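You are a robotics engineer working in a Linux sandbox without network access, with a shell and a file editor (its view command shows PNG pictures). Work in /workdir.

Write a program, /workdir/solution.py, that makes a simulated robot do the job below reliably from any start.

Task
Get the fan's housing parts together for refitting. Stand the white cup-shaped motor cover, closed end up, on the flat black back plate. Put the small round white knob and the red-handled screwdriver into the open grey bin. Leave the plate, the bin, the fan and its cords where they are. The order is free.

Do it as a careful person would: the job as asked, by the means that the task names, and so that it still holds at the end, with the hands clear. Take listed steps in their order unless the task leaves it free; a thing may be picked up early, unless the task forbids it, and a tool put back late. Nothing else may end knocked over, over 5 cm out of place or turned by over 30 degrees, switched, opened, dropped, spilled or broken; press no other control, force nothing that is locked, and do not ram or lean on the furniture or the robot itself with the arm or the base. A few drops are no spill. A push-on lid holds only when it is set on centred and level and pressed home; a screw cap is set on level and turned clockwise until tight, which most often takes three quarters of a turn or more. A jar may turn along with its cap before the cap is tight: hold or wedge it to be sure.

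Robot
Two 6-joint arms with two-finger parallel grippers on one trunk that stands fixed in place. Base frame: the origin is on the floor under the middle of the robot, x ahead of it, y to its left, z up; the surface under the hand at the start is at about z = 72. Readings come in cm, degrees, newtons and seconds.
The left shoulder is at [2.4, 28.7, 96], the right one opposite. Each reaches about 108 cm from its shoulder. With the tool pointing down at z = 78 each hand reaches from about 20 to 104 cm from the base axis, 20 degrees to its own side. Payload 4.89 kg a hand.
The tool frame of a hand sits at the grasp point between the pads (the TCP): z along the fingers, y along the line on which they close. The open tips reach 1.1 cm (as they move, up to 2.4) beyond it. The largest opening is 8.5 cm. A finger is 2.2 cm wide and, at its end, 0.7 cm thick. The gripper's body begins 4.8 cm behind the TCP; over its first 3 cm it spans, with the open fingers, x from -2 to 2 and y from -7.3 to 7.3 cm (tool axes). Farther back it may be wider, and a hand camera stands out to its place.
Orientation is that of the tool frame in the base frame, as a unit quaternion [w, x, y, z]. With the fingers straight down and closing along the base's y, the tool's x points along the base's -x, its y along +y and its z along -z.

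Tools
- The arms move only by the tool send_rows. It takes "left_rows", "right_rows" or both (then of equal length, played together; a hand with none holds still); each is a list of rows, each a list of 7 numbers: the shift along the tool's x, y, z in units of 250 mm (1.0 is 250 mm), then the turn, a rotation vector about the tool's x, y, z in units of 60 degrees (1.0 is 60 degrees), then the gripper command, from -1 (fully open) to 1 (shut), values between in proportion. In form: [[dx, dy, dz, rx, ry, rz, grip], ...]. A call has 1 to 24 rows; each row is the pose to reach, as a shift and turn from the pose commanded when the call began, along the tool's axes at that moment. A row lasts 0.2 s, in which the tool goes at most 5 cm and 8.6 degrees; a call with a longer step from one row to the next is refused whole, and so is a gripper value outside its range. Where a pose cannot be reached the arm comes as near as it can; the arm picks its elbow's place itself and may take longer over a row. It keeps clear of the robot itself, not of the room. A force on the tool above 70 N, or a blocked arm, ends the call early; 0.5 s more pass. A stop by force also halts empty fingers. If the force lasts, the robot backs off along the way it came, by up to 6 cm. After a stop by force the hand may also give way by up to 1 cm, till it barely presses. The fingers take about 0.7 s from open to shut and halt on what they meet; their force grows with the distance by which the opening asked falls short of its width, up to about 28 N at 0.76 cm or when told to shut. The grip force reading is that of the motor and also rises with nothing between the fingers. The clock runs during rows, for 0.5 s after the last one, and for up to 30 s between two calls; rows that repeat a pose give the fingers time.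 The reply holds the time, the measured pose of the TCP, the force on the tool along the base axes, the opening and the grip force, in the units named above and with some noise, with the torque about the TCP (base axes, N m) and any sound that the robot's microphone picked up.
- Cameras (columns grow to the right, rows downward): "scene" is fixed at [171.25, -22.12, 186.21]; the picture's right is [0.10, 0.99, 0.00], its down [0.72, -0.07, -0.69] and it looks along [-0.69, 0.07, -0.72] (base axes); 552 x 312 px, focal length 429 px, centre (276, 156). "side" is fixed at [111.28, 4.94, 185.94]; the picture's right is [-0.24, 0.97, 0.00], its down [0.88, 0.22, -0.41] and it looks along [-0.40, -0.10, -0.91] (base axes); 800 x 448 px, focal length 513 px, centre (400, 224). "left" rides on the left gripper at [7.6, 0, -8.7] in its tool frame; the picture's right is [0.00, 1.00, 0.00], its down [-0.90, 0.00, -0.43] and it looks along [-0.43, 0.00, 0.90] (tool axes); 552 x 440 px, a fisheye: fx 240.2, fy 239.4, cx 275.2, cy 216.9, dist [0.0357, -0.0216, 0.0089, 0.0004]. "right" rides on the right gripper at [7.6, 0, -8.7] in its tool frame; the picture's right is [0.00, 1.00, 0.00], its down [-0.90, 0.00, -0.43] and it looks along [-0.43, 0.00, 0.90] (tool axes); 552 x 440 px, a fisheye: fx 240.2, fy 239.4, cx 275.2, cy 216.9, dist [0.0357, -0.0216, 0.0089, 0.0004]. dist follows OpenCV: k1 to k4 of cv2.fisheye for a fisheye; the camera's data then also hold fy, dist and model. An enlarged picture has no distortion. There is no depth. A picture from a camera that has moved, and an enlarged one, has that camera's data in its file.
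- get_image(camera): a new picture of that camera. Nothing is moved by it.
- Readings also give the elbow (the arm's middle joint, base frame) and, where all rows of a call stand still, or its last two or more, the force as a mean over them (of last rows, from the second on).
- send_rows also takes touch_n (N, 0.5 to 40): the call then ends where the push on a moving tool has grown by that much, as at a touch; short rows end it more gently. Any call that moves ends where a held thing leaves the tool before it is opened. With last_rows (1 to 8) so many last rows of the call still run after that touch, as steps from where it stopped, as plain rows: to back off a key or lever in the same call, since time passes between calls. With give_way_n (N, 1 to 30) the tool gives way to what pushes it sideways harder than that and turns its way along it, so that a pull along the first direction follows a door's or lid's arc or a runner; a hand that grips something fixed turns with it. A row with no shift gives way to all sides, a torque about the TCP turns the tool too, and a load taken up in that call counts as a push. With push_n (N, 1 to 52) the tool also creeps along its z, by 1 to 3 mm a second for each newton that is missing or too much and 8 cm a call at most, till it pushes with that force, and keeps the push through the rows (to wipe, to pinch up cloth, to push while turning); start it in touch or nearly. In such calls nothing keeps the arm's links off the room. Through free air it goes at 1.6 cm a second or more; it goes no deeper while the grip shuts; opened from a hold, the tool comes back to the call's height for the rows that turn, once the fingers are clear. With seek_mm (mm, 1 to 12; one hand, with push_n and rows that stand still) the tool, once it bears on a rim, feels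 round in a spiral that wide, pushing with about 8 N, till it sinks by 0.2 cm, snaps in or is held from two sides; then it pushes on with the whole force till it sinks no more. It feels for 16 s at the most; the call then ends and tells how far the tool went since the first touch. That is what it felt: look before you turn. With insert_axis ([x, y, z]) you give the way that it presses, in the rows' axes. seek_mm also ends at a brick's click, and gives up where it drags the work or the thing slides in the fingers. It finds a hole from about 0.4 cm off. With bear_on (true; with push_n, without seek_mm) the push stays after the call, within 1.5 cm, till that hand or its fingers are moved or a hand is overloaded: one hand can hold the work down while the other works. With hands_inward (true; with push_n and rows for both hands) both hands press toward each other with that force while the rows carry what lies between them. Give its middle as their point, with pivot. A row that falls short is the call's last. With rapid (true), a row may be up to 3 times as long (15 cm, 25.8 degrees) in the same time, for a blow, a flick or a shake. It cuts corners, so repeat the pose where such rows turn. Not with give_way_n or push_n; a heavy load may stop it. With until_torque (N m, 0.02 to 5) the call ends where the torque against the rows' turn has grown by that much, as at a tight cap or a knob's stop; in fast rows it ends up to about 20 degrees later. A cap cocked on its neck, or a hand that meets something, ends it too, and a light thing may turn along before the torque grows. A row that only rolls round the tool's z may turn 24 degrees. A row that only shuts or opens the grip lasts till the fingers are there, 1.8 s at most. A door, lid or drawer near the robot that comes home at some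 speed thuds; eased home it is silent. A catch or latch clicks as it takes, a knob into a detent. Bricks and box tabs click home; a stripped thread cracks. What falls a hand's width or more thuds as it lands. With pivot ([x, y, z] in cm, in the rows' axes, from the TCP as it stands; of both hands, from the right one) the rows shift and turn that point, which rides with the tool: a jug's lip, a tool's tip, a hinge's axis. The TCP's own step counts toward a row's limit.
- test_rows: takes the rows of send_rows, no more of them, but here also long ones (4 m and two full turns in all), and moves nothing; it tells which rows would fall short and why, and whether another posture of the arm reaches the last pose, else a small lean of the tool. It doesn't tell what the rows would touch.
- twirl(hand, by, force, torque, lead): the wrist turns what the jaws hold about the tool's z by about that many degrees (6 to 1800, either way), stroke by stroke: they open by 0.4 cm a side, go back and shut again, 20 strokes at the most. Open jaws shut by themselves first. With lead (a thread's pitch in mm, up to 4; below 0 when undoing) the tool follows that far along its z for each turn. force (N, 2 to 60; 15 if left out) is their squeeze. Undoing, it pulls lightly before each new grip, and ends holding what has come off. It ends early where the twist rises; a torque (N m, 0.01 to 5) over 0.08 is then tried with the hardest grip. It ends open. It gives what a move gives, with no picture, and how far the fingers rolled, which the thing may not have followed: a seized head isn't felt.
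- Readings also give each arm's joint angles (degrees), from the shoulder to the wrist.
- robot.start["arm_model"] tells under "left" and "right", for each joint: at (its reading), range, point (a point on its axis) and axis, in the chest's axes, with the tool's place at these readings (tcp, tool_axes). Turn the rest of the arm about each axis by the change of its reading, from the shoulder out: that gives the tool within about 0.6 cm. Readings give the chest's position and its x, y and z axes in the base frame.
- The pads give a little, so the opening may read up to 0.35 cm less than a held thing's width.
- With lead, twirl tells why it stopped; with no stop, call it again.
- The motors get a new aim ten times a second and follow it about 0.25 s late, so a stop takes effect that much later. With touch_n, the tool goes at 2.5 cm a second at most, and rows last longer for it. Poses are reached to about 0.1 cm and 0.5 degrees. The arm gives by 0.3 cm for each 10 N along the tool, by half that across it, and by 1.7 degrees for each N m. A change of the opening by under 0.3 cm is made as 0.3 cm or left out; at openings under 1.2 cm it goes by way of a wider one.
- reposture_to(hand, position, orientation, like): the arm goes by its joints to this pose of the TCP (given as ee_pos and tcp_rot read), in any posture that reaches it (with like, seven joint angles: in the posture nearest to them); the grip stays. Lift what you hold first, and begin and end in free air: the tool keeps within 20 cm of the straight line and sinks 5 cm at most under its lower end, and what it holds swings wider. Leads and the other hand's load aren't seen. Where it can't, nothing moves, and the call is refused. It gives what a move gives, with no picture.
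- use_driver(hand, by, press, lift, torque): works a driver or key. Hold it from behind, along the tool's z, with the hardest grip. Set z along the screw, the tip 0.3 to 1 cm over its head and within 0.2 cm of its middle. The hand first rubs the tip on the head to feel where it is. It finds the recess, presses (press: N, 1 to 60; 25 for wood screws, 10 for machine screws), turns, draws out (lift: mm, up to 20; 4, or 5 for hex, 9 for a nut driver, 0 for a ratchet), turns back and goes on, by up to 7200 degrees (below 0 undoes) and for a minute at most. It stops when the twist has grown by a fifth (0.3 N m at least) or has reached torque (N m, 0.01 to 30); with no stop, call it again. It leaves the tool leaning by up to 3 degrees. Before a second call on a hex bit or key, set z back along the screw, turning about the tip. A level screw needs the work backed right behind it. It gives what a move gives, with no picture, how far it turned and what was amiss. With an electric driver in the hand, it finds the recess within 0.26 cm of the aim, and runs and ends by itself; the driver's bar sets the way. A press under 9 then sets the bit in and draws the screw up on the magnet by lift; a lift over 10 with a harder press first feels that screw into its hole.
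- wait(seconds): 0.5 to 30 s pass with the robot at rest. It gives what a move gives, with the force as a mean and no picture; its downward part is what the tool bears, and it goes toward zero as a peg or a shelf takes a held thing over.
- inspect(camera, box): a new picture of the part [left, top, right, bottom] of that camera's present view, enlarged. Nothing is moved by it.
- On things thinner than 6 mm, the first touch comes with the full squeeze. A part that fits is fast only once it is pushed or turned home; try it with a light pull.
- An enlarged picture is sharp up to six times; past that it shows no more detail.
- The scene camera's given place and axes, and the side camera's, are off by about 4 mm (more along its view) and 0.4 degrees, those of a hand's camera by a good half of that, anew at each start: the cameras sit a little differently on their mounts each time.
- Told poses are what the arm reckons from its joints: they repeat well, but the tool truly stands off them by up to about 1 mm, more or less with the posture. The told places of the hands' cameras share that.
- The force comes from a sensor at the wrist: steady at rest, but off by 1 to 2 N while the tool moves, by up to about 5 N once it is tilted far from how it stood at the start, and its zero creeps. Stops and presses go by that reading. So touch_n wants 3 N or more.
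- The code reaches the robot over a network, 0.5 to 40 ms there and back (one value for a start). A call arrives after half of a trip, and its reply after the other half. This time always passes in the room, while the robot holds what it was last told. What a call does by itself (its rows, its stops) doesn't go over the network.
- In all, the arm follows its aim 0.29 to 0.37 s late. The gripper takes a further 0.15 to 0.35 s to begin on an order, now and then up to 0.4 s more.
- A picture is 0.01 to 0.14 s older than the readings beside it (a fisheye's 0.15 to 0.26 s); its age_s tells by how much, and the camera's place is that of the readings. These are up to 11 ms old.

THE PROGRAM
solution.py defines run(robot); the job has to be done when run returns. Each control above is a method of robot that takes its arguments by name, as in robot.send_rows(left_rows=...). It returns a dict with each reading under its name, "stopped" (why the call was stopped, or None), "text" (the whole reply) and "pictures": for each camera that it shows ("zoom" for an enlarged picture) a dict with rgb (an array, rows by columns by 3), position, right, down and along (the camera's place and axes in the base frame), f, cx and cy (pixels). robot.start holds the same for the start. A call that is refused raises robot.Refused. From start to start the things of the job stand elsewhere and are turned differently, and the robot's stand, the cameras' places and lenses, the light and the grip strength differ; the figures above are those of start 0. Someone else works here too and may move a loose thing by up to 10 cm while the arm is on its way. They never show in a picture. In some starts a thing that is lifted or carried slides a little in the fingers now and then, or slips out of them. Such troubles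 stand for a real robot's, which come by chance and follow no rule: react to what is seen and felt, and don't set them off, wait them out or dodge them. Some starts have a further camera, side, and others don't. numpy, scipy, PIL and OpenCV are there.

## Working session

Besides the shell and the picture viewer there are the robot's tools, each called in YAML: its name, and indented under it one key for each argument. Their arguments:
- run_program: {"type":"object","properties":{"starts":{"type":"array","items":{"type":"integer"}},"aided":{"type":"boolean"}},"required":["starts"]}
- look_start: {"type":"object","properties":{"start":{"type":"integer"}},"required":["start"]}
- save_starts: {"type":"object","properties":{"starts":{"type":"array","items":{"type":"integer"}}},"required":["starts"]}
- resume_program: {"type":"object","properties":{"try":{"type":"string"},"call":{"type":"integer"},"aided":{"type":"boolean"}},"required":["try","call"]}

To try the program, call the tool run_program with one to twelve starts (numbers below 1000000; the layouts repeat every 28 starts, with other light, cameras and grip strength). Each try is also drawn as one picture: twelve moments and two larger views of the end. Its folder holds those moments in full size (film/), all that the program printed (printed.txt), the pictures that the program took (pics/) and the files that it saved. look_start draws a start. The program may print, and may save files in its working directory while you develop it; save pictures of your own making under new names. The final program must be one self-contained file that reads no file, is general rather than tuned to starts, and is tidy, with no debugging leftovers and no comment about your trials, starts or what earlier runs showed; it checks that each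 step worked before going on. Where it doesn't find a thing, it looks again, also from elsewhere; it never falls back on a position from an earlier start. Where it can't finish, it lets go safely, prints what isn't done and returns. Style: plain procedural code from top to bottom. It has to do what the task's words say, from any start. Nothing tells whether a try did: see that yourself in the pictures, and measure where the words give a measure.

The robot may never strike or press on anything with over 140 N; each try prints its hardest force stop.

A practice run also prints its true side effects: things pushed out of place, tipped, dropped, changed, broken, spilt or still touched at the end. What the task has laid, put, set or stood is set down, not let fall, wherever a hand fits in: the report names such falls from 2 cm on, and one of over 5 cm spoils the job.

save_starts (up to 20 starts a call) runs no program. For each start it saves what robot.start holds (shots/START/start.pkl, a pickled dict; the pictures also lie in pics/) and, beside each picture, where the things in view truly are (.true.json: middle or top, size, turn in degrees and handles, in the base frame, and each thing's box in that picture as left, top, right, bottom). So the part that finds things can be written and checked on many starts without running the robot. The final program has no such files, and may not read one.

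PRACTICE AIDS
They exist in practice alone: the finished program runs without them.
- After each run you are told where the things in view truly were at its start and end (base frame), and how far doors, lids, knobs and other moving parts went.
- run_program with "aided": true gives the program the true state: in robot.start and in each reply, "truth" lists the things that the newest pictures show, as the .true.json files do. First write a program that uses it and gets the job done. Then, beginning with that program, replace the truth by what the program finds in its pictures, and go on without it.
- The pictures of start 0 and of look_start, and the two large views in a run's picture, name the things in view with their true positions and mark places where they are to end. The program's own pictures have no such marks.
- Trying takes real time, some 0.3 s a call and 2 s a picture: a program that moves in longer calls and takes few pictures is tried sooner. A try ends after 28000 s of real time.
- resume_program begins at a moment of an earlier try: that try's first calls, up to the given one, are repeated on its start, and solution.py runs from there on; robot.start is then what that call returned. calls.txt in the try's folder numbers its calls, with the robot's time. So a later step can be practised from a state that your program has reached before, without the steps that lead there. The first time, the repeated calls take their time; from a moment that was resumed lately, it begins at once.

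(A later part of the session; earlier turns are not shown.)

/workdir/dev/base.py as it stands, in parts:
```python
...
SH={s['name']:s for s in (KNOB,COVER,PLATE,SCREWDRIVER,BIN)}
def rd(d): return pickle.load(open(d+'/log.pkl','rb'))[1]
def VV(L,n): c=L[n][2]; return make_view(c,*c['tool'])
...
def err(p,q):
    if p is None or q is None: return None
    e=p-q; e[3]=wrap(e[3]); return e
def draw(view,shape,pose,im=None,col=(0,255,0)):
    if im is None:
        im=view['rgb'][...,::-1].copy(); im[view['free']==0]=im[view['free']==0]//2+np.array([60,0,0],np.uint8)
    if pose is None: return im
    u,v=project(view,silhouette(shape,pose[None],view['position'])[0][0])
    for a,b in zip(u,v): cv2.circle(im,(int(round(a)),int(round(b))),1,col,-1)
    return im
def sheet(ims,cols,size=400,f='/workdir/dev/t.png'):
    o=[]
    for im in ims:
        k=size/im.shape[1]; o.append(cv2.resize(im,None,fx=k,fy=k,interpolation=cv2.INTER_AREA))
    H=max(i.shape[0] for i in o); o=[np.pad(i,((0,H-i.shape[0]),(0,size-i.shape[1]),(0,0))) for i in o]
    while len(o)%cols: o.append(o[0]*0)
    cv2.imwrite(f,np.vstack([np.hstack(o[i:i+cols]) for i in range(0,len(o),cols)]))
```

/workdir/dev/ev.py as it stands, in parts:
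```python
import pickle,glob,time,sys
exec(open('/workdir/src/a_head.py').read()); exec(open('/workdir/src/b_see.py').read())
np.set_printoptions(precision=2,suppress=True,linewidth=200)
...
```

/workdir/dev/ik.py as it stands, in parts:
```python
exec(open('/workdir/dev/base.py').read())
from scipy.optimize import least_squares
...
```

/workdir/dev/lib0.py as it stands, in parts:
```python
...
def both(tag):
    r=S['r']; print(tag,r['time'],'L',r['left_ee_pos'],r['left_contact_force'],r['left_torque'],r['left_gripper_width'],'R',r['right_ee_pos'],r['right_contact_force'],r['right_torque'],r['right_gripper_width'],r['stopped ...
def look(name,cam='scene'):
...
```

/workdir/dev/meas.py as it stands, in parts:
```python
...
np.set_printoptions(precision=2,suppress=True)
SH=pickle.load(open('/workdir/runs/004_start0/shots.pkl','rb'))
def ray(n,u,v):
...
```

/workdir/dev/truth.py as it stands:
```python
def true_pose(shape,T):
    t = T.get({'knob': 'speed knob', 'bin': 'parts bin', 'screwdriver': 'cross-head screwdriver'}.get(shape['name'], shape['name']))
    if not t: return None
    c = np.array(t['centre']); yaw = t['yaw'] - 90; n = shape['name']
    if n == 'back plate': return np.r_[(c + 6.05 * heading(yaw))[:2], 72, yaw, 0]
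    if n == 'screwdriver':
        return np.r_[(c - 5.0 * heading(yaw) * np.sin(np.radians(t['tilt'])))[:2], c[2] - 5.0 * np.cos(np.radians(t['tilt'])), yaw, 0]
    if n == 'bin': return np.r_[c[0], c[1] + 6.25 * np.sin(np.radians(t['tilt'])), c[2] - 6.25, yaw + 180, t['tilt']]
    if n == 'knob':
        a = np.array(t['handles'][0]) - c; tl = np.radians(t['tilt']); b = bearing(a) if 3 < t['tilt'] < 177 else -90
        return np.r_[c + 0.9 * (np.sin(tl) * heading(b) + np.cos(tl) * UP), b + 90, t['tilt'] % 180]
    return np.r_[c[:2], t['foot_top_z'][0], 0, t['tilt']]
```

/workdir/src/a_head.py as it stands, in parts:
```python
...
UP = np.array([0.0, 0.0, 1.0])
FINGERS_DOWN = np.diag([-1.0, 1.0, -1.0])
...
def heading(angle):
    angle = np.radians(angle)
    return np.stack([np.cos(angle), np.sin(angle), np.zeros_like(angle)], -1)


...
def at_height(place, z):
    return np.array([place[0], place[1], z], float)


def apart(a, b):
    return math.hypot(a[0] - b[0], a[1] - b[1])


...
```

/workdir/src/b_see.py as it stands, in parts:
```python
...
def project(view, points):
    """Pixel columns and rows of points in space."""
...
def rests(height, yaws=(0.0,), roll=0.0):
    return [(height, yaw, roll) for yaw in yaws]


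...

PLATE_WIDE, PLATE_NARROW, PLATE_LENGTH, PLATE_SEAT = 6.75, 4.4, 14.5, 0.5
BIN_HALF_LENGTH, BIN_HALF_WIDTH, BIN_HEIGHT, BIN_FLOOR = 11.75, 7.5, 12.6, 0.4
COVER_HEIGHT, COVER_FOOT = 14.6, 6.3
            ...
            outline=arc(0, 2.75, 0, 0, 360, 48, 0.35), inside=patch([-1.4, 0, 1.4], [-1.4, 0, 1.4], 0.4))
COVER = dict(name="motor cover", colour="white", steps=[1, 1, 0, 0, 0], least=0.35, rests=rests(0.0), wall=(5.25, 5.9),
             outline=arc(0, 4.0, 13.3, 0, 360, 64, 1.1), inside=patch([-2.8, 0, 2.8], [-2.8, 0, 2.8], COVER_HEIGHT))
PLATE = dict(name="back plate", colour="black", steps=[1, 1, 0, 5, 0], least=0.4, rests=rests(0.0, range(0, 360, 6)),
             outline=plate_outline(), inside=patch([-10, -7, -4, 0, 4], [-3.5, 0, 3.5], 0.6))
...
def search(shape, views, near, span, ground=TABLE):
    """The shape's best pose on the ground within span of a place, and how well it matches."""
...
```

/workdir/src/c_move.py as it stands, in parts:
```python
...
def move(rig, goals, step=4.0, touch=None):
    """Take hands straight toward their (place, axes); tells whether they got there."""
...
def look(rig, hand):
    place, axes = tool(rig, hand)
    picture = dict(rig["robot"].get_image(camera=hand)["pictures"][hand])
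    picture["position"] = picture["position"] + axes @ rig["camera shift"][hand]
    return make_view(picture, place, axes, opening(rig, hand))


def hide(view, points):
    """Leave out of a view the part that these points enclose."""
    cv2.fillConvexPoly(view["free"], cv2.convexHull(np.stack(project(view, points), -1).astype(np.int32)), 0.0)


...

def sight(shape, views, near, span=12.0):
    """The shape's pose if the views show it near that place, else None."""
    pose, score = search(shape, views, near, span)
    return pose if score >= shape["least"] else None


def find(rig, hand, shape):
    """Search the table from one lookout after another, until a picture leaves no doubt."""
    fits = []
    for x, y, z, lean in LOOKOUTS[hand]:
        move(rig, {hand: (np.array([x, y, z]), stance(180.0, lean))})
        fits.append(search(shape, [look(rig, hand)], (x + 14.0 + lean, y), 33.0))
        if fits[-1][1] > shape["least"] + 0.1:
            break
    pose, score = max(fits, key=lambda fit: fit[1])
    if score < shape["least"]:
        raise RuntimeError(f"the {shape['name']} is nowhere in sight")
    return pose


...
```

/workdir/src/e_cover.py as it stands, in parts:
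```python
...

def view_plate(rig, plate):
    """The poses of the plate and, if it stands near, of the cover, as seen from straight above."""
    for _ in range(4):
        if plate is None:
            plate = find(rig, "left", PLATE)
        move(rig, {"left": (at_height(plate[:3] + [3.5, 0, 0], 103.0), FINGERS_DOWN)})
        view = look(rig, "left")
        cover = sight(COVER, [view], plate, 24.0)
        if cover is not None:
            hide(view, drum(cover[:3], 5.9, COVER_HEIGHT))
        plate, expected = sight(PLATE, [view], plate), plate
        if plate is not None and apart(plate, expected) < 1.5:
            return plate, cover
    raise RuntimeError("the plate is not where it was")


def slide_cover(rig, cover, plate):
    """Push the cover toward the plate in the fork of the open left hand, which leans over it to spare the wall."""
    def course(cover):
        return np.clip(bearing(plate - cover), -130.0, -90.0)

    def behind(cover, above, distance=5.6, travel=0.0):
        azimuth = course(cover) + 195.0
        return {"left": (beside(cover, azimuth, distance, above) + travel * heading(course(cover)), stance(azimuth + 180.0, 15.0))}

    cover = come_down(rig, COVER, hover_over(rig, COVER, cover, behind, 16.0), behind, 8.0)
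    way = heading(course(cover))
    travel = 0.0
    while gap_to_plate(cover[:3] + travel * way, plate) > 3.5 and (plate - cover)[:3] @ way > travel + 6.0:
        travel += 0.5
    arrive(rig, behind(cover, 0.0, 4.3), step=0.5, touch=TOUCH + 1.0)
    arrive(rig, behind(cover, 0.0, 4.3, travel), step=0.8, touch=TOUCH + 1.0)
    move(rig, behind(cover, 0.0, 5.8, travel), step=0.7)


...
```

```bash
cd /workdir && cat > dev/fits.py <<'E'
# usage: fits.py rundir id id ...   draws logged fits
exec(open('/workdir/dev/base.py').read())
ims=[]
for a in sys.argv[1:]:
    if not a.isdigit(): L=rd(glob.glob('/workdir/runs/'+a)[0]); d=a; continue
    e=L[int(a)]
    if e[0]=='look': im=e[2]['rgb'][...,::-1].copy(); cv2.putText(im,f'{d} {a}',(3,14),0,0.5,(0,255,255),1); ims.append(im); continue
    for n in e[2]:
        v=VV(L,n); im=v['rgb'][...,::-1].copy()
        im=draw(v,SH[e[1]],e[7],im); im=draw(v,SH[e[1]],e[3],im,(0,0,255))
        cv2.putText(im,f'{d} {a} {e[1]} {e[4]:.2f}',(3,14),0,0.5,(0,255,255),1); ims.append(im)
sheet(ims,min(3,len(ims)),552)
E
grep -v "nudge\|close_in" runs/014_start29/trace.txt | cut -c1-170 | head -110; grep -h held runs/014*/trace.txt
```

```text
2.2 bring_to_bin/park L[48.0 30.0 112.0] F[0.2 -0.7 -0.6] w8.53 
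3.4 view_bin/find R[52.0 -26.0 112.0] F[-0.3 -0.4 0.5] w8.53 
      see#3 bin [62.8 -39.8 72.3 0.4 3.8] score 0.64 err [0.40 -0.10 -0.15 -0.62 -0.15] 2.3s
7.4 bring_to_bin/view_bin R[70.8 -39.7 98.9] F[0.1 -0.5 -0.4] w8.53 
      see#6 bin [62.7 -39.7 72.3 1.1 4.4] score 0.65 err [0.28 -0.02 -0.15 0.06 0.40] 0.9s
10.5 bring_to_bin/find R[52.0 -25.9 112.0] F[-0.3 -0.3 0.0] w8.53 
      see#9 screwdriver [88.2 -19.7 73.5 2.6 0.0] score 0.71 err [0.71 -0.03 -0.01 -0.40 0.00] 0.2s
14.1 pick_up/hover_over R[83.2 -20.0 90.8] F[-0.9 -0.7 0.3] w5.21 
      see#12 screwdriver [87.6 -19.7 73.5 2.8 0.0] score 0.63 err [0.11 -0.06 -0.01 -0.20 0.00] 0.1s
19.0 come_down/arrive R[85.5 -19.8 81.3] F[-0.1 0.3 0.7] w5.24 
      see#15 screwdriver [87.6 -19.6 73.5 2.9 0.0] score 0.52 err [0.07 0.02 -0.01 -0.10 0.00] 0.2s
22.4 come_down/arrive R[87.0 -19.6 75.5] F[-0.4 0.0 0.4] w5.21 
23.8 pick_up/come_down R[87.3 -19.6 74.4] F[-0.6 -0.3 1.0] w5.24 
25.6 pick_up/set_opening R[87.3 -19.7 74.6] F[0.2 0.4 3.2] w3.13 
27.2 pick_up/arrive R[86.2 -19.8 78.2] F[-0.1 -0.1 -0.9] w3.13 
29.5 pick_up/arrive R[81.2 -19.8 95.7] F[-0.3 -0.3 -0.7] w3.13 
32.7 set_in_bin/arrive R[56.4 -42.2 95.2] F[-0.2 -0.1 -0.5] w3.13 
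      held#22 cross-head screwdriver in tool [-4.65 -0.03 2.71] tilt 94
38.4 bring_to_bin/set_in_bin R[56.4 -41.2 83.1] F[-0.3 -0.4 -0.1] w3.13 
40.1 bring_to_bin/set_in_bin R[57.8 -41.2 81.1] F[-0.2 0.1 -0.5] w3.13 
42.9 bring_to_bin/set_in_bin R[57.8 -40.7 76.2] F[-0.4 -0.6 0.1] w3.13 
44.3 bring_to_bin/set_in_bin R[57.8 -40.7 75.3] F[-0.4 0.0 0.7] w3.13 stopped in row 4 (right hand): the force on the tool changed by as much as was asked; the commanded 
45.9 let_go/set_opening R[57.8 -40.7 75.3] F[-0.4 -0.3 0.5] w4.4 
48.7 bring_to_bin/back_out R[56.4 -42.1 95.2] F[0.1 -0.3 0.3] w4.4 
50.6 bring_to_bin/view_bin R[70.6 -39.6 98.9] F[0.2 -0.4 -0.2] w8.53 
      see#31 bin [62.6 -39.6 72.3 0.9 3.9] score 0.55 err [0.24 0.06 -0.05 -0.12 0.85] 1.9s
53.7 bring_to_bin/find R[52.0 -26.0 112.0] F[-0.1 -0.6 0.3] w8.53 
      see#34 screwdriver [58.6 -41.0 73.5 -18.1 0.0] score 0.74 err [0.67 -0.35 -0.70 -0.10 0.00] 0.4s
56.1 bring_to_bin/view_bin R[70.7 -39.5 98.8] F[0.3 -0.2 -0.1] w8.53 
      see#37 bin [62.6 -39.7 72.3 0.9 3.5] score 0.54 err [0.25 -0.00 -0.05 -0.12 0.50] 1.7s
59.3 bring_to_bin/find R[51.9 -26.1 112.0] F[0.0 -0.4 0.6] w8.53 
      see#40 knob [60.2 -18.6 72.8 -3.6 0.0] score 0.78 err [0.77 0.16 -1.75 -3.60 0.00] 3.4s
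65.2 pick_up/hover_over R[60.2 -18.7 90.9] F[0.1 -0.5 0.5] w8.53 
      see#43 knob [59.5 -18.8 74.7 2.1 0.0] score 0.62 err [0.10 0.00 0.05 2.10 0.00] 0.6s
70.2 come_down/arrive R[59.5 -18.8 82.2] F[-0.1 -0.4 1.0] w8.53 
      see#46 knob [59.4 -18.7 74.7 -2.7 0.0] score 0.62 err [0.02 0.10 0.05 -2.70 0.00] 0.4s
73.7 come_down/arrive R[59.5 -18.8 76.2] F[-0.2 -0.7 0.7] w8.53 
75.1 pick_up/come_down R[59.4 -18.7 75.2] F[0.1 -0.3 1.1] w8.53 
76.9 pick_up/set_opening R[59.4 -18.7 75.2] F[-0.4 0.1 0.9] w6.08 
78.7 pick_up/arrive R[59.5 -18.7 79.2] F[-0.2 -0.2 -0.2] w6.08 
80.5 pick_up/arrive R[59.4 -18.7 91.2] F[0.3 -0.5 -0.3] w6.08 
82.6 set_in_bin/arrive R[61.1 -37.8 91.0] F[0.3 -0.1 0.0] w6.08 
      held#53 speed knob in tool [-0.07 -0.06 1.38] tilt 10
89.1 bring_to_bin/set_in_bin R[61.1 -37.0 77.1] F[-0.6 -0.4 0.9] w6.08 
90.6 bring_to_bin/set_in_bin R[61.1 -36.9 75.9] F[0.3 0.6 2.3] w6.08 stopped in row 5 (right hand): the force on the tool changed by as much as was asked; the commanded p
92.2 let_go/set_opening R[61.1 -36.9 75.9] F[-0.2 -0.3 0.6] w7.37 
94.6 bring_to_bin/back_out R[61.1 -37.8 91.1] F[-0.2 0.0 -0.1] w7.4 
95.8 back_out/rise R[60.7 -38.0 93.9] F[-0.2 -0.2 0.2] w7.4 
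99.6 bring_to_bin/view_bin R[70.7 -39.5 99.0] F[-0.1 -0.1 0.1] w8.53 
      see#61 bin [62.6 -39.2 72.3 1.2 3.2] score 0.47 err [0.31 0.38 -0.05 0.19 1.15] 0.7s
102.4 bring_to_bin/find R[51.9 -26.0 112.0] F[0.1 -0.1 0.5] w8.53 
      see#64 knob [61.5 -37.5 74.7 0.9 0.0] score 0.65 err [0.53 -0.35 -0.71 45.90 -18.00] 5.5s
106.6 bring_to_plate/park R[48.0 -29.9 112.0] F[0.2 0.1 0.4] w8.53 
107.6 view_plate/find L[50.0 28.0 112.0] F[-0.5 0.2 -0.6] w8.53 
      see#68 back plate [47.6 5.9 72.0 198.4 0.0] score 0.84 err [0.03 -0.17 0.00 -0.62 0.00] 0.5s
110.1 bring_to_plate/view_plate L[51.1 5.9 103.0] F[0.0 0.4 0.0] w8.53 
      see#71 motor cover [56.1 -13.9 72.0 0.0 0.0] score 0.25 err [-7.52 -48.54 0.00 0.00 0.00] 0.3s
      see#72 back plate [47.6 5.9 72.0 198.6 0.0] score 0.84 err [0.07 -0.11 0.00 -0.38 0.00] 0.1s
112.5 bring_to_plate/find L[50.0 28.0 112.0] F[0.1 -0.2 0.3] w8.53 
      see#75 motor cover [63.5 34.4 72.0 0.0 0.0] score 0.63 err [-0.10 -0.24 0.00 0.00 0.00] 0.3s
116.0 slide_cover/hover_over L[64.9 39.8 99.5] F[-0.9 -0.1 -0.3] w8.53 
      see#78 motor cover [63.6 34.3 72.0 0.0 0.0] score 0.71 err [0.04 -0.27 0.00 0.00 0.00] 0.1s
120.2 come_down/arrive L[65.1 39.7 91.5] F[-0.2 0.5 0.3] w8.53 
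      see#81 motor cover [63.6 34.3 72.0 0.0 0.0] score 0.79 err [0.04 -0.27 0.00 0.00 0.00] 0.2s
124.0 come_down/arrive L[65.0 39.8 84.5] F[-0.4 0.6 0.2] w8.53 
125.4 slide_cover/come_down L[65.0 39.8 83.4] F[-0.2 0.1 -0.1] w8.53 
126.8 slide_cover/arrive L[64.8 38.5 83.5] F[-0.4 0.3 0.5] w8.53 
132.2 slide_cover/arrive L[59.0 28.4 83.5] F[-0.3 0.8 0.1] w8.53 
133.5 bring_to_plate/slide_cover L[59.5 29.9 83.5] F[-0.9 -0.4 -0.3] w8.53 
135.7 bring_to_plate/release_cover L[59.5 29.9 96.0] F[-0.2 -0.1 -0.7] w8.53 
138.9 bring_to_plate/view_plate L[51.3 5.9 103.0] F[-0.2 0.4 -0.3] w8.53 
      see#90 motor cover [57.9 23.8 72.0 0.0 0.0] score 0.59 err [0.02 -0.40 0.00 0.00 0.00] 0.2s
      see#91 back plate [47.6 6.0 72.0 198.8 0.0] score 0.84 err [0.07 -0.07 0.00 -0.25 0.00] 0.1s
142.9 bring_to_plate/carry_cover L[58.7 29.2 99.5] F[0.8 -0.3 -0.2] w8.53 
147.1 carry_cover/hover_over L[58.9 29.1 99.5] F[0.8 0.4 -0.6] w8.53 R[56.6 17.9 99.4] F[0.2 -1.2 -1.1] w8.53 
      see#96 motor cover [58.0 24.1 72.0 0.0 0.0] score 0.64 err [0.06 -0.09 0.00 0.00 0.00] 0.3s
151.5 come_down/arrive L[58.9 29.4 91.5] F[1.1 -0.3 0.4] w8.53 R[56.9 18.2 91.6] F[0.1 -0.8 -0.1] w8.53 
      see#100 motor cover [58.0 24.2 72.0 0.0 0.0] score 0.64 err [0.06 -0.03 0.00 0.00 0.00] 0.3s
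155.5 come_down/arrive L[58.9 29.6 84.5] F[0.1 -0.1 0.1] w8.53 R[57.0 18.3 84.5] F[0.3 -0.8 -0.4] w8.53 
156.9 carry_cover/come_down L[58.8 29.5 83.5] F[0.4 -0.4 0.5] w8.53 R[56.9 18.3 83.5] F[0.4 -0.8 -0.9] w8.53 
158.1 bring_to_plate/carry_cover L[58.8 29.5 83.5] F[0.3 -0.3 0.6] w8.53 R[56.9 18.3 83.5] F[0.3 -1.2 -0.5] w8.53 
168.3 bring_to_plate/carry_cover L[58.7 28.1 85.7] F[3.5 10.4 -1.7] w8.61 R[57.1 19.6 85.7] F[-2.2 -11.4 -0.8] w8.61 
170.5 bring_to_plate/carry_cover L[56.0 23.6 85.7] F[4.6 11.6 -2.2] w8.61 R[54.5 15.1 85.7] F[-3.9 -11.6 0.3] w8.61 
172.7 bring_to_plate/carry_cover L[53.5 19.0 85.7] F[4.6 11.0 -2.1] w8.61 R[51.9 10.6 85.7] F[-3.6 -11.4 0.1] w8.61 
174.9 bring_to_plate/carry_cover L[50.9 14.5 85.8] F[4.3 11.0 -2.1] w8.61 R[49.4 6.1 85.7] F[-2.9 -11.5 -0.1] w8.61 
177.1 bring_to_plate/carry_cover L[48.3 9.9 85.8] F[4.2 11.2 -1.6] w8.61 R[46.8 1.5 85.7] F[-3.4 -11.5 -0.2] w8.61 
178.3 bring_to_plate/release_cover L[48.3 10.0 85.7] F[4.2 10.7 -1.8] w8.61 R[46.8 1.5 85.5] F[-3.4 -11.7 0.3] w8.61 
179.4 bring_to_plate/release_cover L[48.3 9.9 85.4] F[4.7 12.5 -0.9] w8.61 R[46.8 1.5 85.3] F[-4.2 -13.1 -0.1] w8.61 
180.6 bring_to_plate/release_cover L[48.3 10.0 85.2] F[3.8 11.0 -1.6] w8.61 R[46.8 1.5 85.1] F[-3.1 -12.2 -0.1] w8.61 
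181.8 bring_to_plate/release_cover L[48.3 9.9 85.0] F[3.7 11.3 -1.6] w8.61 R[46.8 1.5 84.9] F[-3.2 -12.6 0.3] w8.61 
183.0 bring_to_plate/release_cover L[48.3 9.9 84.8] F[3.7 11.0 -1.8] w8.61 R[46.8 1.5 84.7] F[-3.1 -12.0 0.8] w8.61 
184.2 bring_to_plate/release_cover L[48.3 10.0 84.6] F[4.4 10.5 -1.4] w8.61 R[46.8 1.6 84.5] F[-3.7 -11.8 0.1] w8.61 
185.3 bring_to_plate/release_cover L[48.3 9.9 84.4] F[3.5 10.5 -1.0] w8.61 R[46.8 1.5 84.3] F[-2.8 -11.3 -0.1] w8.61 
186.5 bring_to_plate/release_cover L[48.3 10.0 84.2] F[4.5 11.9 -1.0] w8.61 R[46.7 1.5 84.1] F[-3.4 -12.7 0.1] w8.61 
187.7 bring_to_plate/release_cover L[48.3 10.0 84.1] F[4.7 13.0 2.6] w8.61 R[46.8 1.6 84.1] F[-3.0 -12.1 2.6] w8.61 
190.1 bring_to_plate/release_cover L[48.6 11.6 84.0] F[0.5 -0.5 -0.4] w8.53 R[46.5 -0.2 83.9] F[0.5 -0.9 -0.6] w8.53 
192.3 bring_to_plate/release_cover L[48.5 11.6 96.0] F[0.9 -0.3 -0.9] w8.53 R[46.5 -0.2 96.0] F[0.6 -1.2 -0.8] w8.53 
196.1 bring_to_plate/park R[48.0 -30.0 112.0] F[-0.3 0.3 0.4] w8.53 
199.7 bring_to_plate/view_plate L[51.3 6.0 103.0] F[0.5 0.0 -0.7] w8.53 
      see#130 motor cover [47.4 5.8 72.0 0.0 0.0] score 0.53 err [-0.09 -0.08 -0.60 0.00 0.00] 0.3s
      see#131 back plate [59.1 10.0 72.0 14.9 0.0] score 0.30 err [11.57 3.98 0.00 175.94 0.00] 0.1s
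202.1 view_plate/find L[49.9 28.0 112.0] F[0.3 -0.5 -0.5] w8.53 
      see#134 back plate [59.2 9.4 72.0 8.2 0.0] score 0.23 err [11.63 3.38 0.00 169.25 0.00] 0.3s
204.4 view_plate/find L[50.0 5.9 112.0] F[0.3 0.6 0.1] w8.53 
      see#137 back plate [29.0 3.5 72.0 3.4 0.0] score 0.24 err [-18.54 -2.56 0.00 164.44 0.00] 0.3s
207.4 view_plate/find L[48.0 40.1 108.0] F[0.0 -0.3 -0.1] w8.53 
      see#140 back plate [22.1 25.9 72.0 62.1 0.0] score 0.25 err [-25.50 19.86 0.00 -136.94 0.00] 0.3s
209.6 view_plate/find L[44.0 22.0 104.0] F[0.5 0.9 -0.8] w8.53 
      see#143 back plate [49.2 8.4 72.0 188.6 0.0] score 0.22 err [1.61 2.32 0.00 -10.38 0.00] 0.3s
211.5 view_plate/find L[58.0 15.9 106.0] F[-0.1 0.7 -0.5] w8.53 
      held#22 cross-head screwdriver in tool [-4.65 -0.03 2.71] tilt 94
      held#53 speed knob in tool [-0.07 -0.06 1.38] tilt 10
      held#22 cross-head screwdriver in tool [-4.65 -0.04 2.71] tilt 94
      held#67 speed knob in tool [0.03 0.04 0.26] tilt 168
      held#22 cross-head screwdriver in tool [-4.63 0.03 2.72] tilt 94
      held#53 speed knob in tool [0.00 -0.02 1.44] tilt 14
      held#22 cross-head screwdriver in tool [-4.66 0.00 2.74] tilt 94
      held#53 speed knob in tool [0.20 -0.03 1.45] tilt 17
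      held#22 cross-head screwdriver in tool [-4.74 -0.02 2.64] tilt 94
      held#53 speed knob in tool [0.20 0.02 1.37] tilt 14
      held#22 cross-head screwdriver in tool [-4.50 -0.10 3.12] tilt 96
      held#53 speed knob in tool [-0.06 0.04 1.26] tilt 16
```

```bash
cd /workdir && for s in 29 30 33 34 39 40; do echo == $s; grep -A12 "bring_to_plate/park R" runs/014_start$s/trace.txt | grep -A2 view_plate | grep see | tail -2; done; grep -B3 -A8 "knob" runs/014_start30/trace.txt | sed -n 1,30p | cut -c1-150; grep "motor cover" runs/014_start40/trace.txt | head -8;  python dev/fits.py 014_start29 131 134 137
```

```text
== 29
      see#140 back plate [22.1 25.9 72.0 62.1 0.0] score 0.25 err [-25.50 19.86 0.00 -136.94 0.00] 0.3s
      see#143 back plate [49.2 8.4 72.0 188.6 0.0] score 0.22 err [1.61 2.32 0.00 -10.38 0.00] 0.3s
== 30
      see#156 back plate [23.2 22.1 72.0 2.1 0.0] score 0.20 err [-39.56 1.95 0.00 -113.94 0.00] 0.6s
      see#159 back plate [73.0 5.1 72.0 313.8 0.0] score 0.21 err [10.21 -15.01 0.00 -162.25 0.00] 0.4s
== 33
      see#139 back plate [83.0 46.6 72.0 9.1 0.0] score 0.24 err [38.08 51.55 0.00 -178.94 0.00] 0.4s
      see#142 back plate [56.9 -3.3 72.0 5.0 0.0] score 0.18 err [11.95 1.64 0.00 177.00 0.00] 0.4s
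== 34
      see#127 motor cover [69.8 5.6 72.0 0.0 0.0] score 0.48 err [-0.45 -0.09 -0.60 0.00 0.00] 0.3s
      see#128 back plate [70.4 5.8 72.0 350.0 0.0] score 0.51 err [-0.17 0.05 0.00 0.00 0.00] 0.1s
== 39
      see#142 back plate [63.2 14.0 72.0 257.4 0.0] score 0.28 err [0.34 1.00 0.00 1.38 0.00] 0.5s
      see#145 back plate [62.7 13.1 72.0 254.9 0.0] score 0.33 err [-0.16 0.10 0.00 -1.12 0.00] 0.3s
== 40
      see#154 back plate [27.4 22.9 72.0 33.2 0.0] score 0.25 err [-23.51 8.49 0.00 -42.75 0.00] 0.6s
      see#157 back plate [49.6 14.4 72.0 80.9 0.0] score 0.21 err [-1.29 0.03 0.00 4.94 0.00] 0.5s
59.4 bring_to_bin/view_bin R[80.6 -30.0 98.9] F[-0.4 0.5 -0.4] w8.53 
      see#37 bin [72.5 -29.6 72.3 0.2 3.7] score 0.51 err [0.01 0.14 -0.05 -0.75 0.70] 1.1s
62.6 bring_to_bin/find R[51.9 -26.1 112.0] F[-0.4 0.7 0.0] w8.53 
      see#40 knob [60.8 -7.0 72.8 2.1 0.0] score 0.76 err [0.49 0.75 -1.75 2.10 0.00] 4.0s
68.9 pick_up/hover_over R[60.7 -6.8 91.0] F[0.2 0.3 -0.1] w8.53 
      see#43 knob [60.3 -7.6 74.7 -6.1 0.0] score 0.73 err [-0.01 0.06 0.05 -6.15 0.00] 0.6s
73.9 come_down/arrive R[60.3 -7.6 82.3] F[-0.4 0.1 0.9] w8.53 
      see#46 knob [61.6 -15.7 72.8 -4.5 0.0] score 0.64 err [0.05 -0.24 0.05 -4.50 0.00] 0.3s
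76.1 bring_to_bin/back_out R[60.3 -7.6 92.2] F[0.1 1.0 -0.2] w8.53 
77.1 back_out/rise R[60.3 -7.6 94.0] F[0.5 0.0 -0.5] w8.53 
80.5 bring_to_bin/view_bin R[80.4 -29.7 99.0] F[-0.7 1.0 -1.2] w8.53 
      see#51 bin [72.5 -29.6 72.3 0.2 3.5] score 0.51 err [0.02 0.16 -0.05 -0.75 0.55] 0.9s
83.8 bring_to_bin/find R[52.0 -25.9 111.9] F[-0.1 0.6 -0.1] w8.53 
      see#54 knob [61.5 -15.5 72.8 4.8 0.0] score 0.77 err [-0.06 0.00 0.05 4.80 0.00] 4.7s
90.0 pick_up/hover_over R[61.5 -15.5 91.1] F[-0.6 -0.3 0.2] w8.53 
      see#57 knob [61.7 -15.5 72.8 -3.7 0.0] score 0.66 err [0.10 0.04 0.05 -3.75 0.00] 1.7s
95.6 come_down/arrive R[61.6 -15.4 81.0] F[0.4 0.7 0.1] w8.53 
      see#60 knob [61.5 -15.5 72.8 14.7 0.0] score 0.61 err [-0.06 -0.03 0.05 14.70 0.00] 0.4s
99.3 come_down/arrive R[61.5 -15.5 75.0] F[0.0 0.2 1.6] w8.53 
100.7 pick_up/come_down R[61.5 -15.5 74.0] F[0.2 0.7 0.2] w8.53 
102.5 pick_up/set_opening R[61.5 -15.5 74.1] F[0.9 0.4 1.4] w6.15 
104.2 pick_up/arrive R[61.5 -15.5 77.9] F[-0.1 0.9 -0.2] w6.15 
106.0 pick_up/arrive R[61.6 -15.6 90.0] F[-0.2 0.8 0.2] w6.15 
108.0 set_in_bin/arrive R[71.0 -27.9 91.0] F[-0.4 0.8 0.2] w6.15 
      held#67 speed knob in tool [0.03 0.04 0.26] tilt 168
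114.4 bring_to_bin/set_in_bin R[71.0 -26.9 77.1] F[0.4 0.4 0.7] w6.15 
116.7 bring_to_bin/set_in_bin R[71.0 -26.8 75.1] F[0.3 -0.3 0.7] w6.15 stopped in row 7 (right hand): the force on the tool changed by as much as was 
118.3 let_go/set_opening R[71.0 -26.8 75.1] F[0.4 0.2 0.2] w7.48 
120.9 bring_to_bin/back_out R[71.1 -27.8 91.0] F[-0.3 0.0 -0.6] w7.48 
122.1 back_out/rise R[70.5 -27.9 94.0] F[-0.6 -0.1 -1.0] w7.48 
      see#74 motor cover [48.4 35.5 72.0 0.0 0.0] score 0.71 err [-0.18 -0.02 0.00 0.00 0.00] 0.2s
      see#78 motor cover [48.6 35.6 72.0 0.0 0.0] score 0.80 err [0.01 0.05 0.00 0.00 0.00] 0.2s
      see#81 motor cover [49.4 41.5 72.0 0.0 0.0] score 0.64 err [0.01 0.18 0.00 0.00 0.00] 0.2s
      see#85 motor cover [65.2 36.6 72.0 0.0 0.0] score 0.25 err [15.82 -4.71 0.00 0.00 0.00] 0.3s
      see#89 motor cover [49.0 41.2 72.0 0.0 0.0] score 0.70 err [-0.36 -0.10 0.00 0.00 0.00] 0.3s
      see#92 motor cover [49.4 41.4 72.0 0.0 0.0] score 0.72 err [-0.00 0.10 0.00 0.00 0.00] 0.2s
      see#95 motor cover [49.4 41.4 72.0 0.0 0.0] score 0.70 err [-0.00 0.11 0.00 0.00 0.00] 0.2s
      see#104 motor cover [49.3 30.1 72.0 0.0 0.0] score 0.67 err [-0.24 0.01 0.00 0.00 0.00] 0.2s
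```

View /workdir/dev/t.png

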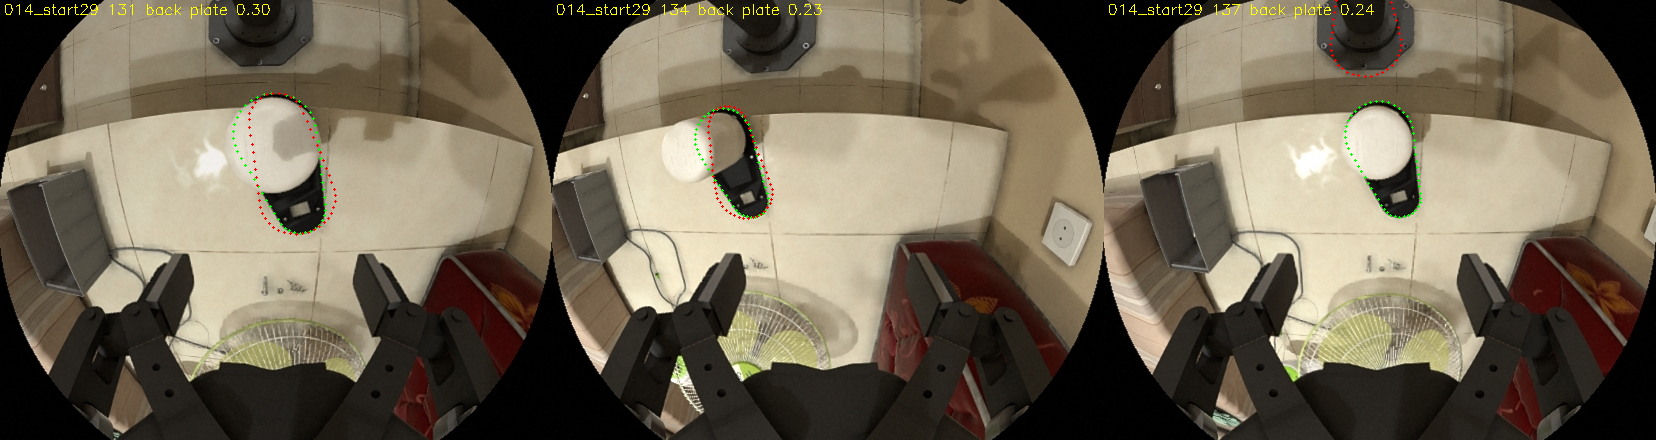

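```bash
cd /workdir && python - <<'E'
s=open('src/e_cover.py').read()
a=s.index("def view_plate("); b=s.index("def slide_cover(")
s=s[:a]+'''def view_plate(rig, plate):
    """The poses of the plate and, if it stands near, of the cover, as seen from above the plate's narrow end."""
    cover = None
    for _ in range(4):
        if plate is None:
            plate = find(rig, "left", PLATE, cover)
        move(rig, {"left": (at_height(plate[:3] - 13.0 * heading(plate[3]) + [3.0, 0, 0], 104.0), FINGERS_DOWN)})
        view = look(rig, "left")
        cover = sight(COVER, [view], plate, 24.0)
        plate, expected = sight(PLATE, [past(view, cover)], plate), plate
        if plate is not None and apart(plate, expected) < 1.5:
            return plate, cover
    raise RuntimeError("the plate is not where it was")


'''+s[b:]
open('src/e_cover.py','w').write(s)
s=open('src/c_move.py').read()
a=s.index("def hide("); b=s.index("def sight(")
s=s[:a]+'''def past(view, cover):
    """The view without the part that the cover hides, if its pose is known."""
    if cover is not None:
        ring = cover[:3] + 5.9 * heading(np.arange(0.0, 360.0, 20.0))
        pixels = np.stack(project(view, np.vstack([ring, ring + COVER_HEIGHT * UP])), -1)
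        cv2.fillConvexPoly(view["free"], cv2.convexHull(pixels.astype(np.int32)), 0.0)
    return dict(view, edges={})


'''+s[b:]
s=s.replace("def find(rig, hand, shape):","def find(rig, hand, shape, cover=None):").replace("search(shape, [look(rig, hand)], (x + 14.0","search(shape, [past(look(rig, hand), cover)], (x + 14.0")
open('src/c_move.py','w').write(s)
s=open('src/b_see.py').read()
s=s.replace("least=0.35, rests=rests(0.0), wall","least=0.35, rests=rests(0.0) + rests(PLATE_SEAT), wall").replace("14.5, 0.5\n","14.5, 0.6\n")
open('src/b_see.py','w').write(s)
E
dev/mk.sh; cat > dev/sum.py <<'E'
exec(open('/workdir/dev/base.py').read())
import collections
S=collections.defaultdict(list)
for d in sorted(sum([glob.glob('/workdir/runs/'+a) for a in sys.argv[1:]],[])):
    if not os.path.exists(d+'/log.pkl'): continue
    L=rd(d); who=None; tag=d.split('/')[-1].replace('_start','/')
    for i,e in enumerate(L):
        if e[0]=='move':
            who=next(w for w in e[1] if w not in ('move','arrive','nudge'))
            st=e[2]['stopped']
            if st and not (who=='set_in_bin' and 'as much' in st and e[2]['right_ee_pos'][2]<77): print(tag,i,who,e[2]['right_ee_pos'],e[2]['left_ee_pos'],st[:110])
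        if e[0]=='fit' and e[7] is not None:
            er=err(e[3],e[7]); dist=99 if er is None else np.hypot(*er[:2])
            S[e[1],who,len(e[2]),bool(dist<2.0)].append((e[4],dist,f'{tag}#{i}'))
for k in sorted(S,key=str):
    v=S[k]; lo=min(v); hi=max(v); w=max(v,key=lambda x:x[1])
    if k[3]: print(*k[:3],f'n={len(v)} score min {lo[0]:.2f} ({lo[2]}) med {np.median([x[0] for x in v]):.2f}; err med {np.median([x[1] for x in v]):.2f} max {w[1]:.2f} ({w[2]})')
    else: print('   FALSE',*k[:3],f'n={len(v)} max score {hi[0]:.2f} ({hi[2]})')
E
```

```text
817 solution.py
```

run_program:
  starts: [41,42,43,44,45,46,47,48]
  aided: true

```text
start 41: the program ran to its end; ended at 237 s after 114 calls; force stops 0; side effects: none; picture: runs/015_start41/film.png
truly, at the start (base frame, cm): motor cover middle [68.6, 39.6, 79.3], turned -33.0 degrees; back plate middle [64.6, -12.7, 72.4], turned -92.0 degrees; speed knob middle [67.8, -28.5, 73.7], turned -162.0 degrees; parts bin middle [72.4, -45.1, 78.7], turned -89.0 degrees; cross-head screwdriver middle [102.5, -24.4, 73.3], turned 93.0 degrees
truly, at the end (base frame, cm): motor cover middle [58.4, -12.7, 79.8], turned -28.0 degrees; back plate middle [64.6, -12.7, 72.4], turned -92.0 degrees; speed knob middle [71.1, -42.1, 74.5], turned -163.0 degrees; parts bin middle [72.3, -44.8, 78.6], turned -89.0 degrees; cross-head screwdriver middle [72.4, -47.0, 74.0], turned 71.0 degrees
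truly, parts that move: fan rotor turns from 0 (shut) to 360 (open) degrees: 0 at the start, 0 to 0 on the way, 0 at the end; fan base turns from -8 (shut) to 25 (open) degrees: 0 at the start, 0 to 0 on the way, 0 at the end; swivel neck turns from -40 (shut) to 40 (open) degrees: -24.6 at the start, -24.6 to -24.6 on the way, -24.6 at the end
Done.

start 42: the program ran to its end; ended at 242 s after 117 calls; force stops 0; side effects: none; picture: runs/015_start42/film.png
truly, at the start (base frame, cm): motor cover middle [69.7, 32.1, 79.3], turned -38.0 degrees; back plate middle [59.9, 0.7, 72.4], turned 30.0 degrees; speed knob middle [67.3, -25.2, 73.7], turned 152.0 degrees; parts bin middle [67.4, -40.1, 78.7], turned -89.0 degrees; cross-head screwdriver middle [97.5, -19.4, 73.3], turned 93.0 degrees; pivot bolt middle [83.3, 3.9, 72.5], turned -93.0 degrees
truly, at the end (base frame, cm): motor cover middle [63.0, -4.5, 79.8], turned -39.0 degrees; back plate middle [59.9, 0.7, 72.4], turned 30.0 degrees; speed knob middle [66.5, -36.0, 74.4], turned 150.0 degrees; parts bin middle [67.4, -39.8, 78.6], turned -89.0 degrees; cross-head screwdriver middle [67.4, -42.0, 74.0], turned 72.0 degrees
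truly, parts that move: fan rotor turns from 0 (shut) to 360 (open) degrees: 0 at the start, 0 to 0 on the way, 0 at the end; fan base turns from -8 (shut) to 25 (open) degrees: 0 at the start, 0 to 0 on the way, 0 at the end; swivel neck turns from -40 (shut) to 40 (open) degrees: -24.6 at the start, -24.6 to -24.6 on the way, -24.6 at the end
Done.

start 43: the program ran to its end; ended at 199 s after 102 calls; force stops 0; side effects: none; picture: runs/015_start43/film.png
truly, at the start (base frame, cm): motor cover middle [58.4, 40.1, 79.3], turned -97.0 degrees; back plate middle [64.8, 14.7, 72.4], turned 159.0 degrees; speed knob middle [72.3, -14.7, 73.7], turned -140.0 degrees; parts bin middle [72.4, -30.1, 78.7], turned -89.0 degrees; cross-head screwdriver middle [102.5, -9.4, 73.3], turned 93.0 degrees; pivot bolt middle [88.3, 13.9, 72.5], turned -93.0 degrees; front guard middle [109.3, 17.9, 93.0], turned 18.0 degrees
truly, at the end (base frame, cm): motor cover middle [67.1, 20.1, 79.8], turned -98.0 degrees; back plate middle [64.8, 14.7, 72.4], turned 159.0 degrees; speed knob middle [70.8, -26.7, 74.3], turned -132.0 degrees; parts bin middle [72.4, -29.8, 78.6], turned -89.0 degrees; cross-head screwdriver middle [72.5, -32.0, 74.0], turned 71.0 degrees
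truly, parts that move: fan rotor turns from 0 (shut) to 360 (open) degrees: 0 at the start, 0 to 0 on the way, 0 at the end; fan base turns from -8 (shut) to 25 (open) degrees: 0 at the start, 0 to 0 on the way, 0 at the end; swivel neck turns from -40 (shut) to 40 (open) degrees: -24.6 at the start, -24.6 to -24.6 on the way, -24.6 at the end
motor cover: the motor cover is not where it was
Done.

start 44: the program ran to its end; ended at 240 s after 120 calls; force stops 0; side effects: none; picture: runs/015_start44/film.png
truly, at the start (base frame, cm): motor cover middle [61.0, 24.0, 79.3], turned -65.0 degrees; back plate middle [43.1, -0.9, 72.4], turned 3.0 degrees; speed knob middle [43.0, -20.9, 73.7], turned -3.0 degrees; parts bin middle [57.4, -40.1, 78.7], turned -89.0 degrees; cross-head screwdriver middle [87.5, -19.4, 73.3], turned 93.0 degrees; pivot bolt middle [73.3, 3.9, 72.5], turned -93.0 degrees; front guard middle [94.3, 7.9, 93.0], turned 18.0 degrees
truly, at the end (base frame, cm): motor cover middle [43.4, -7.3, 79.8], turned -68.0 degrees; back plate middle [43.1, -0.9, 72.4], turned 2.0 degrees; speed knob middle [56.2, -36.2, 74.5], turned -79.0 degrees; parts bin middle [57.3, -39.8, 78.6], turned -89.0 degrees; cross-head screwdriver middle [57.5, -42.1, 74.0], turned 72.0 degrees
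truly, parts that move: fan rotor turns from 0 (shut) to 360 (open) degrees: 0 at the start, 0 to 0 on the way, 0 at the end; fan base turns from -8 (shut) to 25 (open) degrees: 0 at the start, 0 to 0 on the way, 0 at the end; swivel neck turns from -40 (shut) to 40 (open) degrees: -24.6 at the start, -24.6 to -24.6 on the way, -24.6 at the end
knob: the knob is not where it was
Done.

start 45: the program ran to its end; ended at 231 s after 117 calls; force stops 0; side effects: none; picture: runs/015_start45/film.png
truly, at the start (base frame, cm): motor cover middle [50.9, 53.9, 79.3], turned -74.0 degrees; back plate middle [50.8, 15.7, 72.4], turned 113.0 degrees; speed knob middle [44.8, -15.3, 73.7], turned -135.0 degrees; parts bin middle [57.4, -30.1, 78.7], turned -89.0 degrees; cross-head screwdriver middle [87.5, -9.4, 73.3], turned 93.0 degrees; swing cord toggle middle [81.1, -15.0, 72.5], turned -98.0 degrees
truly, at the end (base frame, cm): motor cover middle [56.5, 18.0, 79.8], turned -72.0 degrees; back plate middle [50.8, 15.7, 72.4], turned 113.0 degrees; speed knob middle [55.5, -26.9, 74.5], turned -133.0 degrees; parts bin middle [57.5, -30.0, 78.6], turned -89.0 degrees; cross-head screwdriver middle [57.8, -32.5, 73.9], turned 72.0 degrees
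truly, parts that move: fan rotor turns from 0 (shut) to 360 (open) degrees: 0 at the start, 0 to 0 on the way, 0 at the end; fan base turns from -8 (shut) to 25 (open) degrees: 0 at the start, 0 to 0 on the way, 0 at the end; swivel neck turns from -40 (shut) to 40 (open) degrees: -24.6 at the start, -24.6 to -24.6 on the way, -24.6 at the end
motor cover: the motor cover is not where it was
Done.

start 46: the program ran to its end; ended at 341 s after 156 calls; force stops 0; side effects: none; picture: runs/015_start46/film.png
truly, at the start (base frame, cm): motor cover middle [47.6, 33.7, 79.3], turned 37.0 degrees; back plate middle [44.6, 0.8, 72.4], turned 10.0 degrees; speed knob middle [41.4, -24.9, 73.7], turned -85.0 degrees; parts bin middle [52.4, -45.1, 78.7], turned -89.0 degrees; cross-head screwdriver middle [82.5, -24.4, 73.3], turned 93.0 degrees
truly, at the end (base frame, cm): motor cover middle [47.6, 33.7, 79.3], turned 37.0 degrees; back plate middle [44.6, 0.8, 72.4], turned 10.0 degrees; speed knob middle [50.4, -41.1, 74.3], turned -77.0 degrees; parts bin middle [52.2, -44.7, 78.6], turned -89.0 degrees; cross-head screwdriver middle [52.6, -47.1, 74.0], turned 73.0 degrees
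truly, parts that move: fan base turns from -8 (shut) to 25 (open) degrees: 0 at the start, 0 to 0.1 on the way, 0.1 at the end; fan rotor turns from 0 (shut) to 360 (open) degrees: 0 at the start, 0 to 0 on the way, 0 at the end; speed switch turns from 0 (shut) to 360 (open) degrees: -0 at the start, -0 to -0 on the way, -0 at the end; swivel neck turns from -40 (shut) to 40 (open) degrees: -24.5 at the start, -24.5 to -24.5 on the way, -24.5 at the end
knob: the knob is nowhere in sight
knob: the knob is nowhere in sight
knob: the knob is nowhere in sight
knob: the knob is nowhere in sight
knob: the knob is nowhere in sight
motor cover: the motor cover is not where it was
motor cover: the motor cover is not where it was
motor cover: the motor cover is not where it was
motor cover: the motor cover is not where it was
motor cover: the motor cover is not where it was
motor cover: the motor cover is not where it was
Not done: knob, motor cover

start 47: the program ran to its end; ended at 231 s after 116 calls; force stops 0; side effects: none; picture: runs/015_start47/film.png
truly, at the start (base frame, cm): motor cover middle [60.6, 19.6, 79.3], turned -84.0 degrees; back plate middle [47.4, -3.2, 72.4], turned 33.0 degrees; speed knob middle [52.0, -26.6, 73.7], turned 155.0 degrees; parts bin middle [57.4, -40.1, 78.7], turned -89.0 degrees; cross-head screwdriver middle [87.5, -19.4, 73.3], turned 93.0 degrees; front guard middle [94.3, 7.9, 93.0], turned 18.0 degrees; pivot bolt middle [73.3, 3.9, 72.5], turned -93.0 degrees
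truly, at the end (base frame, cm): motor cover middle [50.8, -8.7, 79.8], turned -84.0 degrees; back plate middle [47.4, -3.2, 72.4], turned 33.0 degrees; speed knob middle [55.0, -36.2, 74.3], turned 161.0 degrees; parts bin middle [57.3, -39.8, 78.6], turned -89.0 degrees; cross-head screwdriver middle [57.6, -42.0, 74.0], turned 72.0 degrees
truly, parts that move: clamp screw turns from 0 (shut) to 1440 (open) degrees: 720 at the start, 720 to 720 on the way, 720 at the end; fan base turns from -8 (shut) to 25 (open) degrees: 0 at the start, 0 to 0 on the way, 0 at the end; fan rotor turns from 0 (shut) to 360 (open) degrees: 0 at the start, 0 to 0 on the way, 0 at the end; swivel neck turns from -40 (shut) to 40 (open) degrees: -24.6 at the start, -24.6 to -24.6 on the way, -24.6 at the end
Done.

start 48: the program ran to its end; ended at 211 s after 107 calls; force stops 0; side effects: none; picture: runs/015_start48/film.png
truly, at the start (base frame, cm): motor cover middle [61.2, 39.9, 79.3], turned -66.0 degrees; back plate middle [64.4, 10.7, 72.4], turned -65.0 degrees; speed knob middle [51.7, -18.5, 73.7], turned 49.0 degrees; parts bin middle [67.4, -35.1, 78.7], turned -89.0 degrees; cross-head screwdriver middle [97.5, -14.4, 73.3], turned 93.0 degrees
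truly, at the end (base frame, cm): motor cover middle [58.9, 8.0, 79.8], turned -67.0 degrees; back plate middle [64.4, 10.7, 72.4], turned -65.0 degrees; speed knob middle [67.7, -32.6, 74.4], turned 36.0 degrees; parts bin middle [67.5, -35.0, 78.6], turned -89.0 degrees; cross-head screwdriver middle [67.7, -37.3, 73.9], turned 72.0 degrees
truly, parts that move: clamp screw turns from 0 (shut) to 1440 (open) degrees: 720 at the start, 720 to 720 on the way, 720 at the end; fan base turns from -8 (shut) to 25 (open) degrees: 0 at the start, 0 to 0 on the way, 0 at the end; fan rotor turns from 0 (shut) to 360 (open) degrees: 0 at the start, 0 to 0 on the way, 0 at the end; swivel neck turns from -40 (shut) to 40 (open) degrees: -24.6 at the start, -24.6 to -24.6 on the way, -24.6 at the end; speed switch turns from 0 (shut) to 360 (open) degrees: -0 at the start, -0 to -0 on the way, -0 at the end
Done.
```

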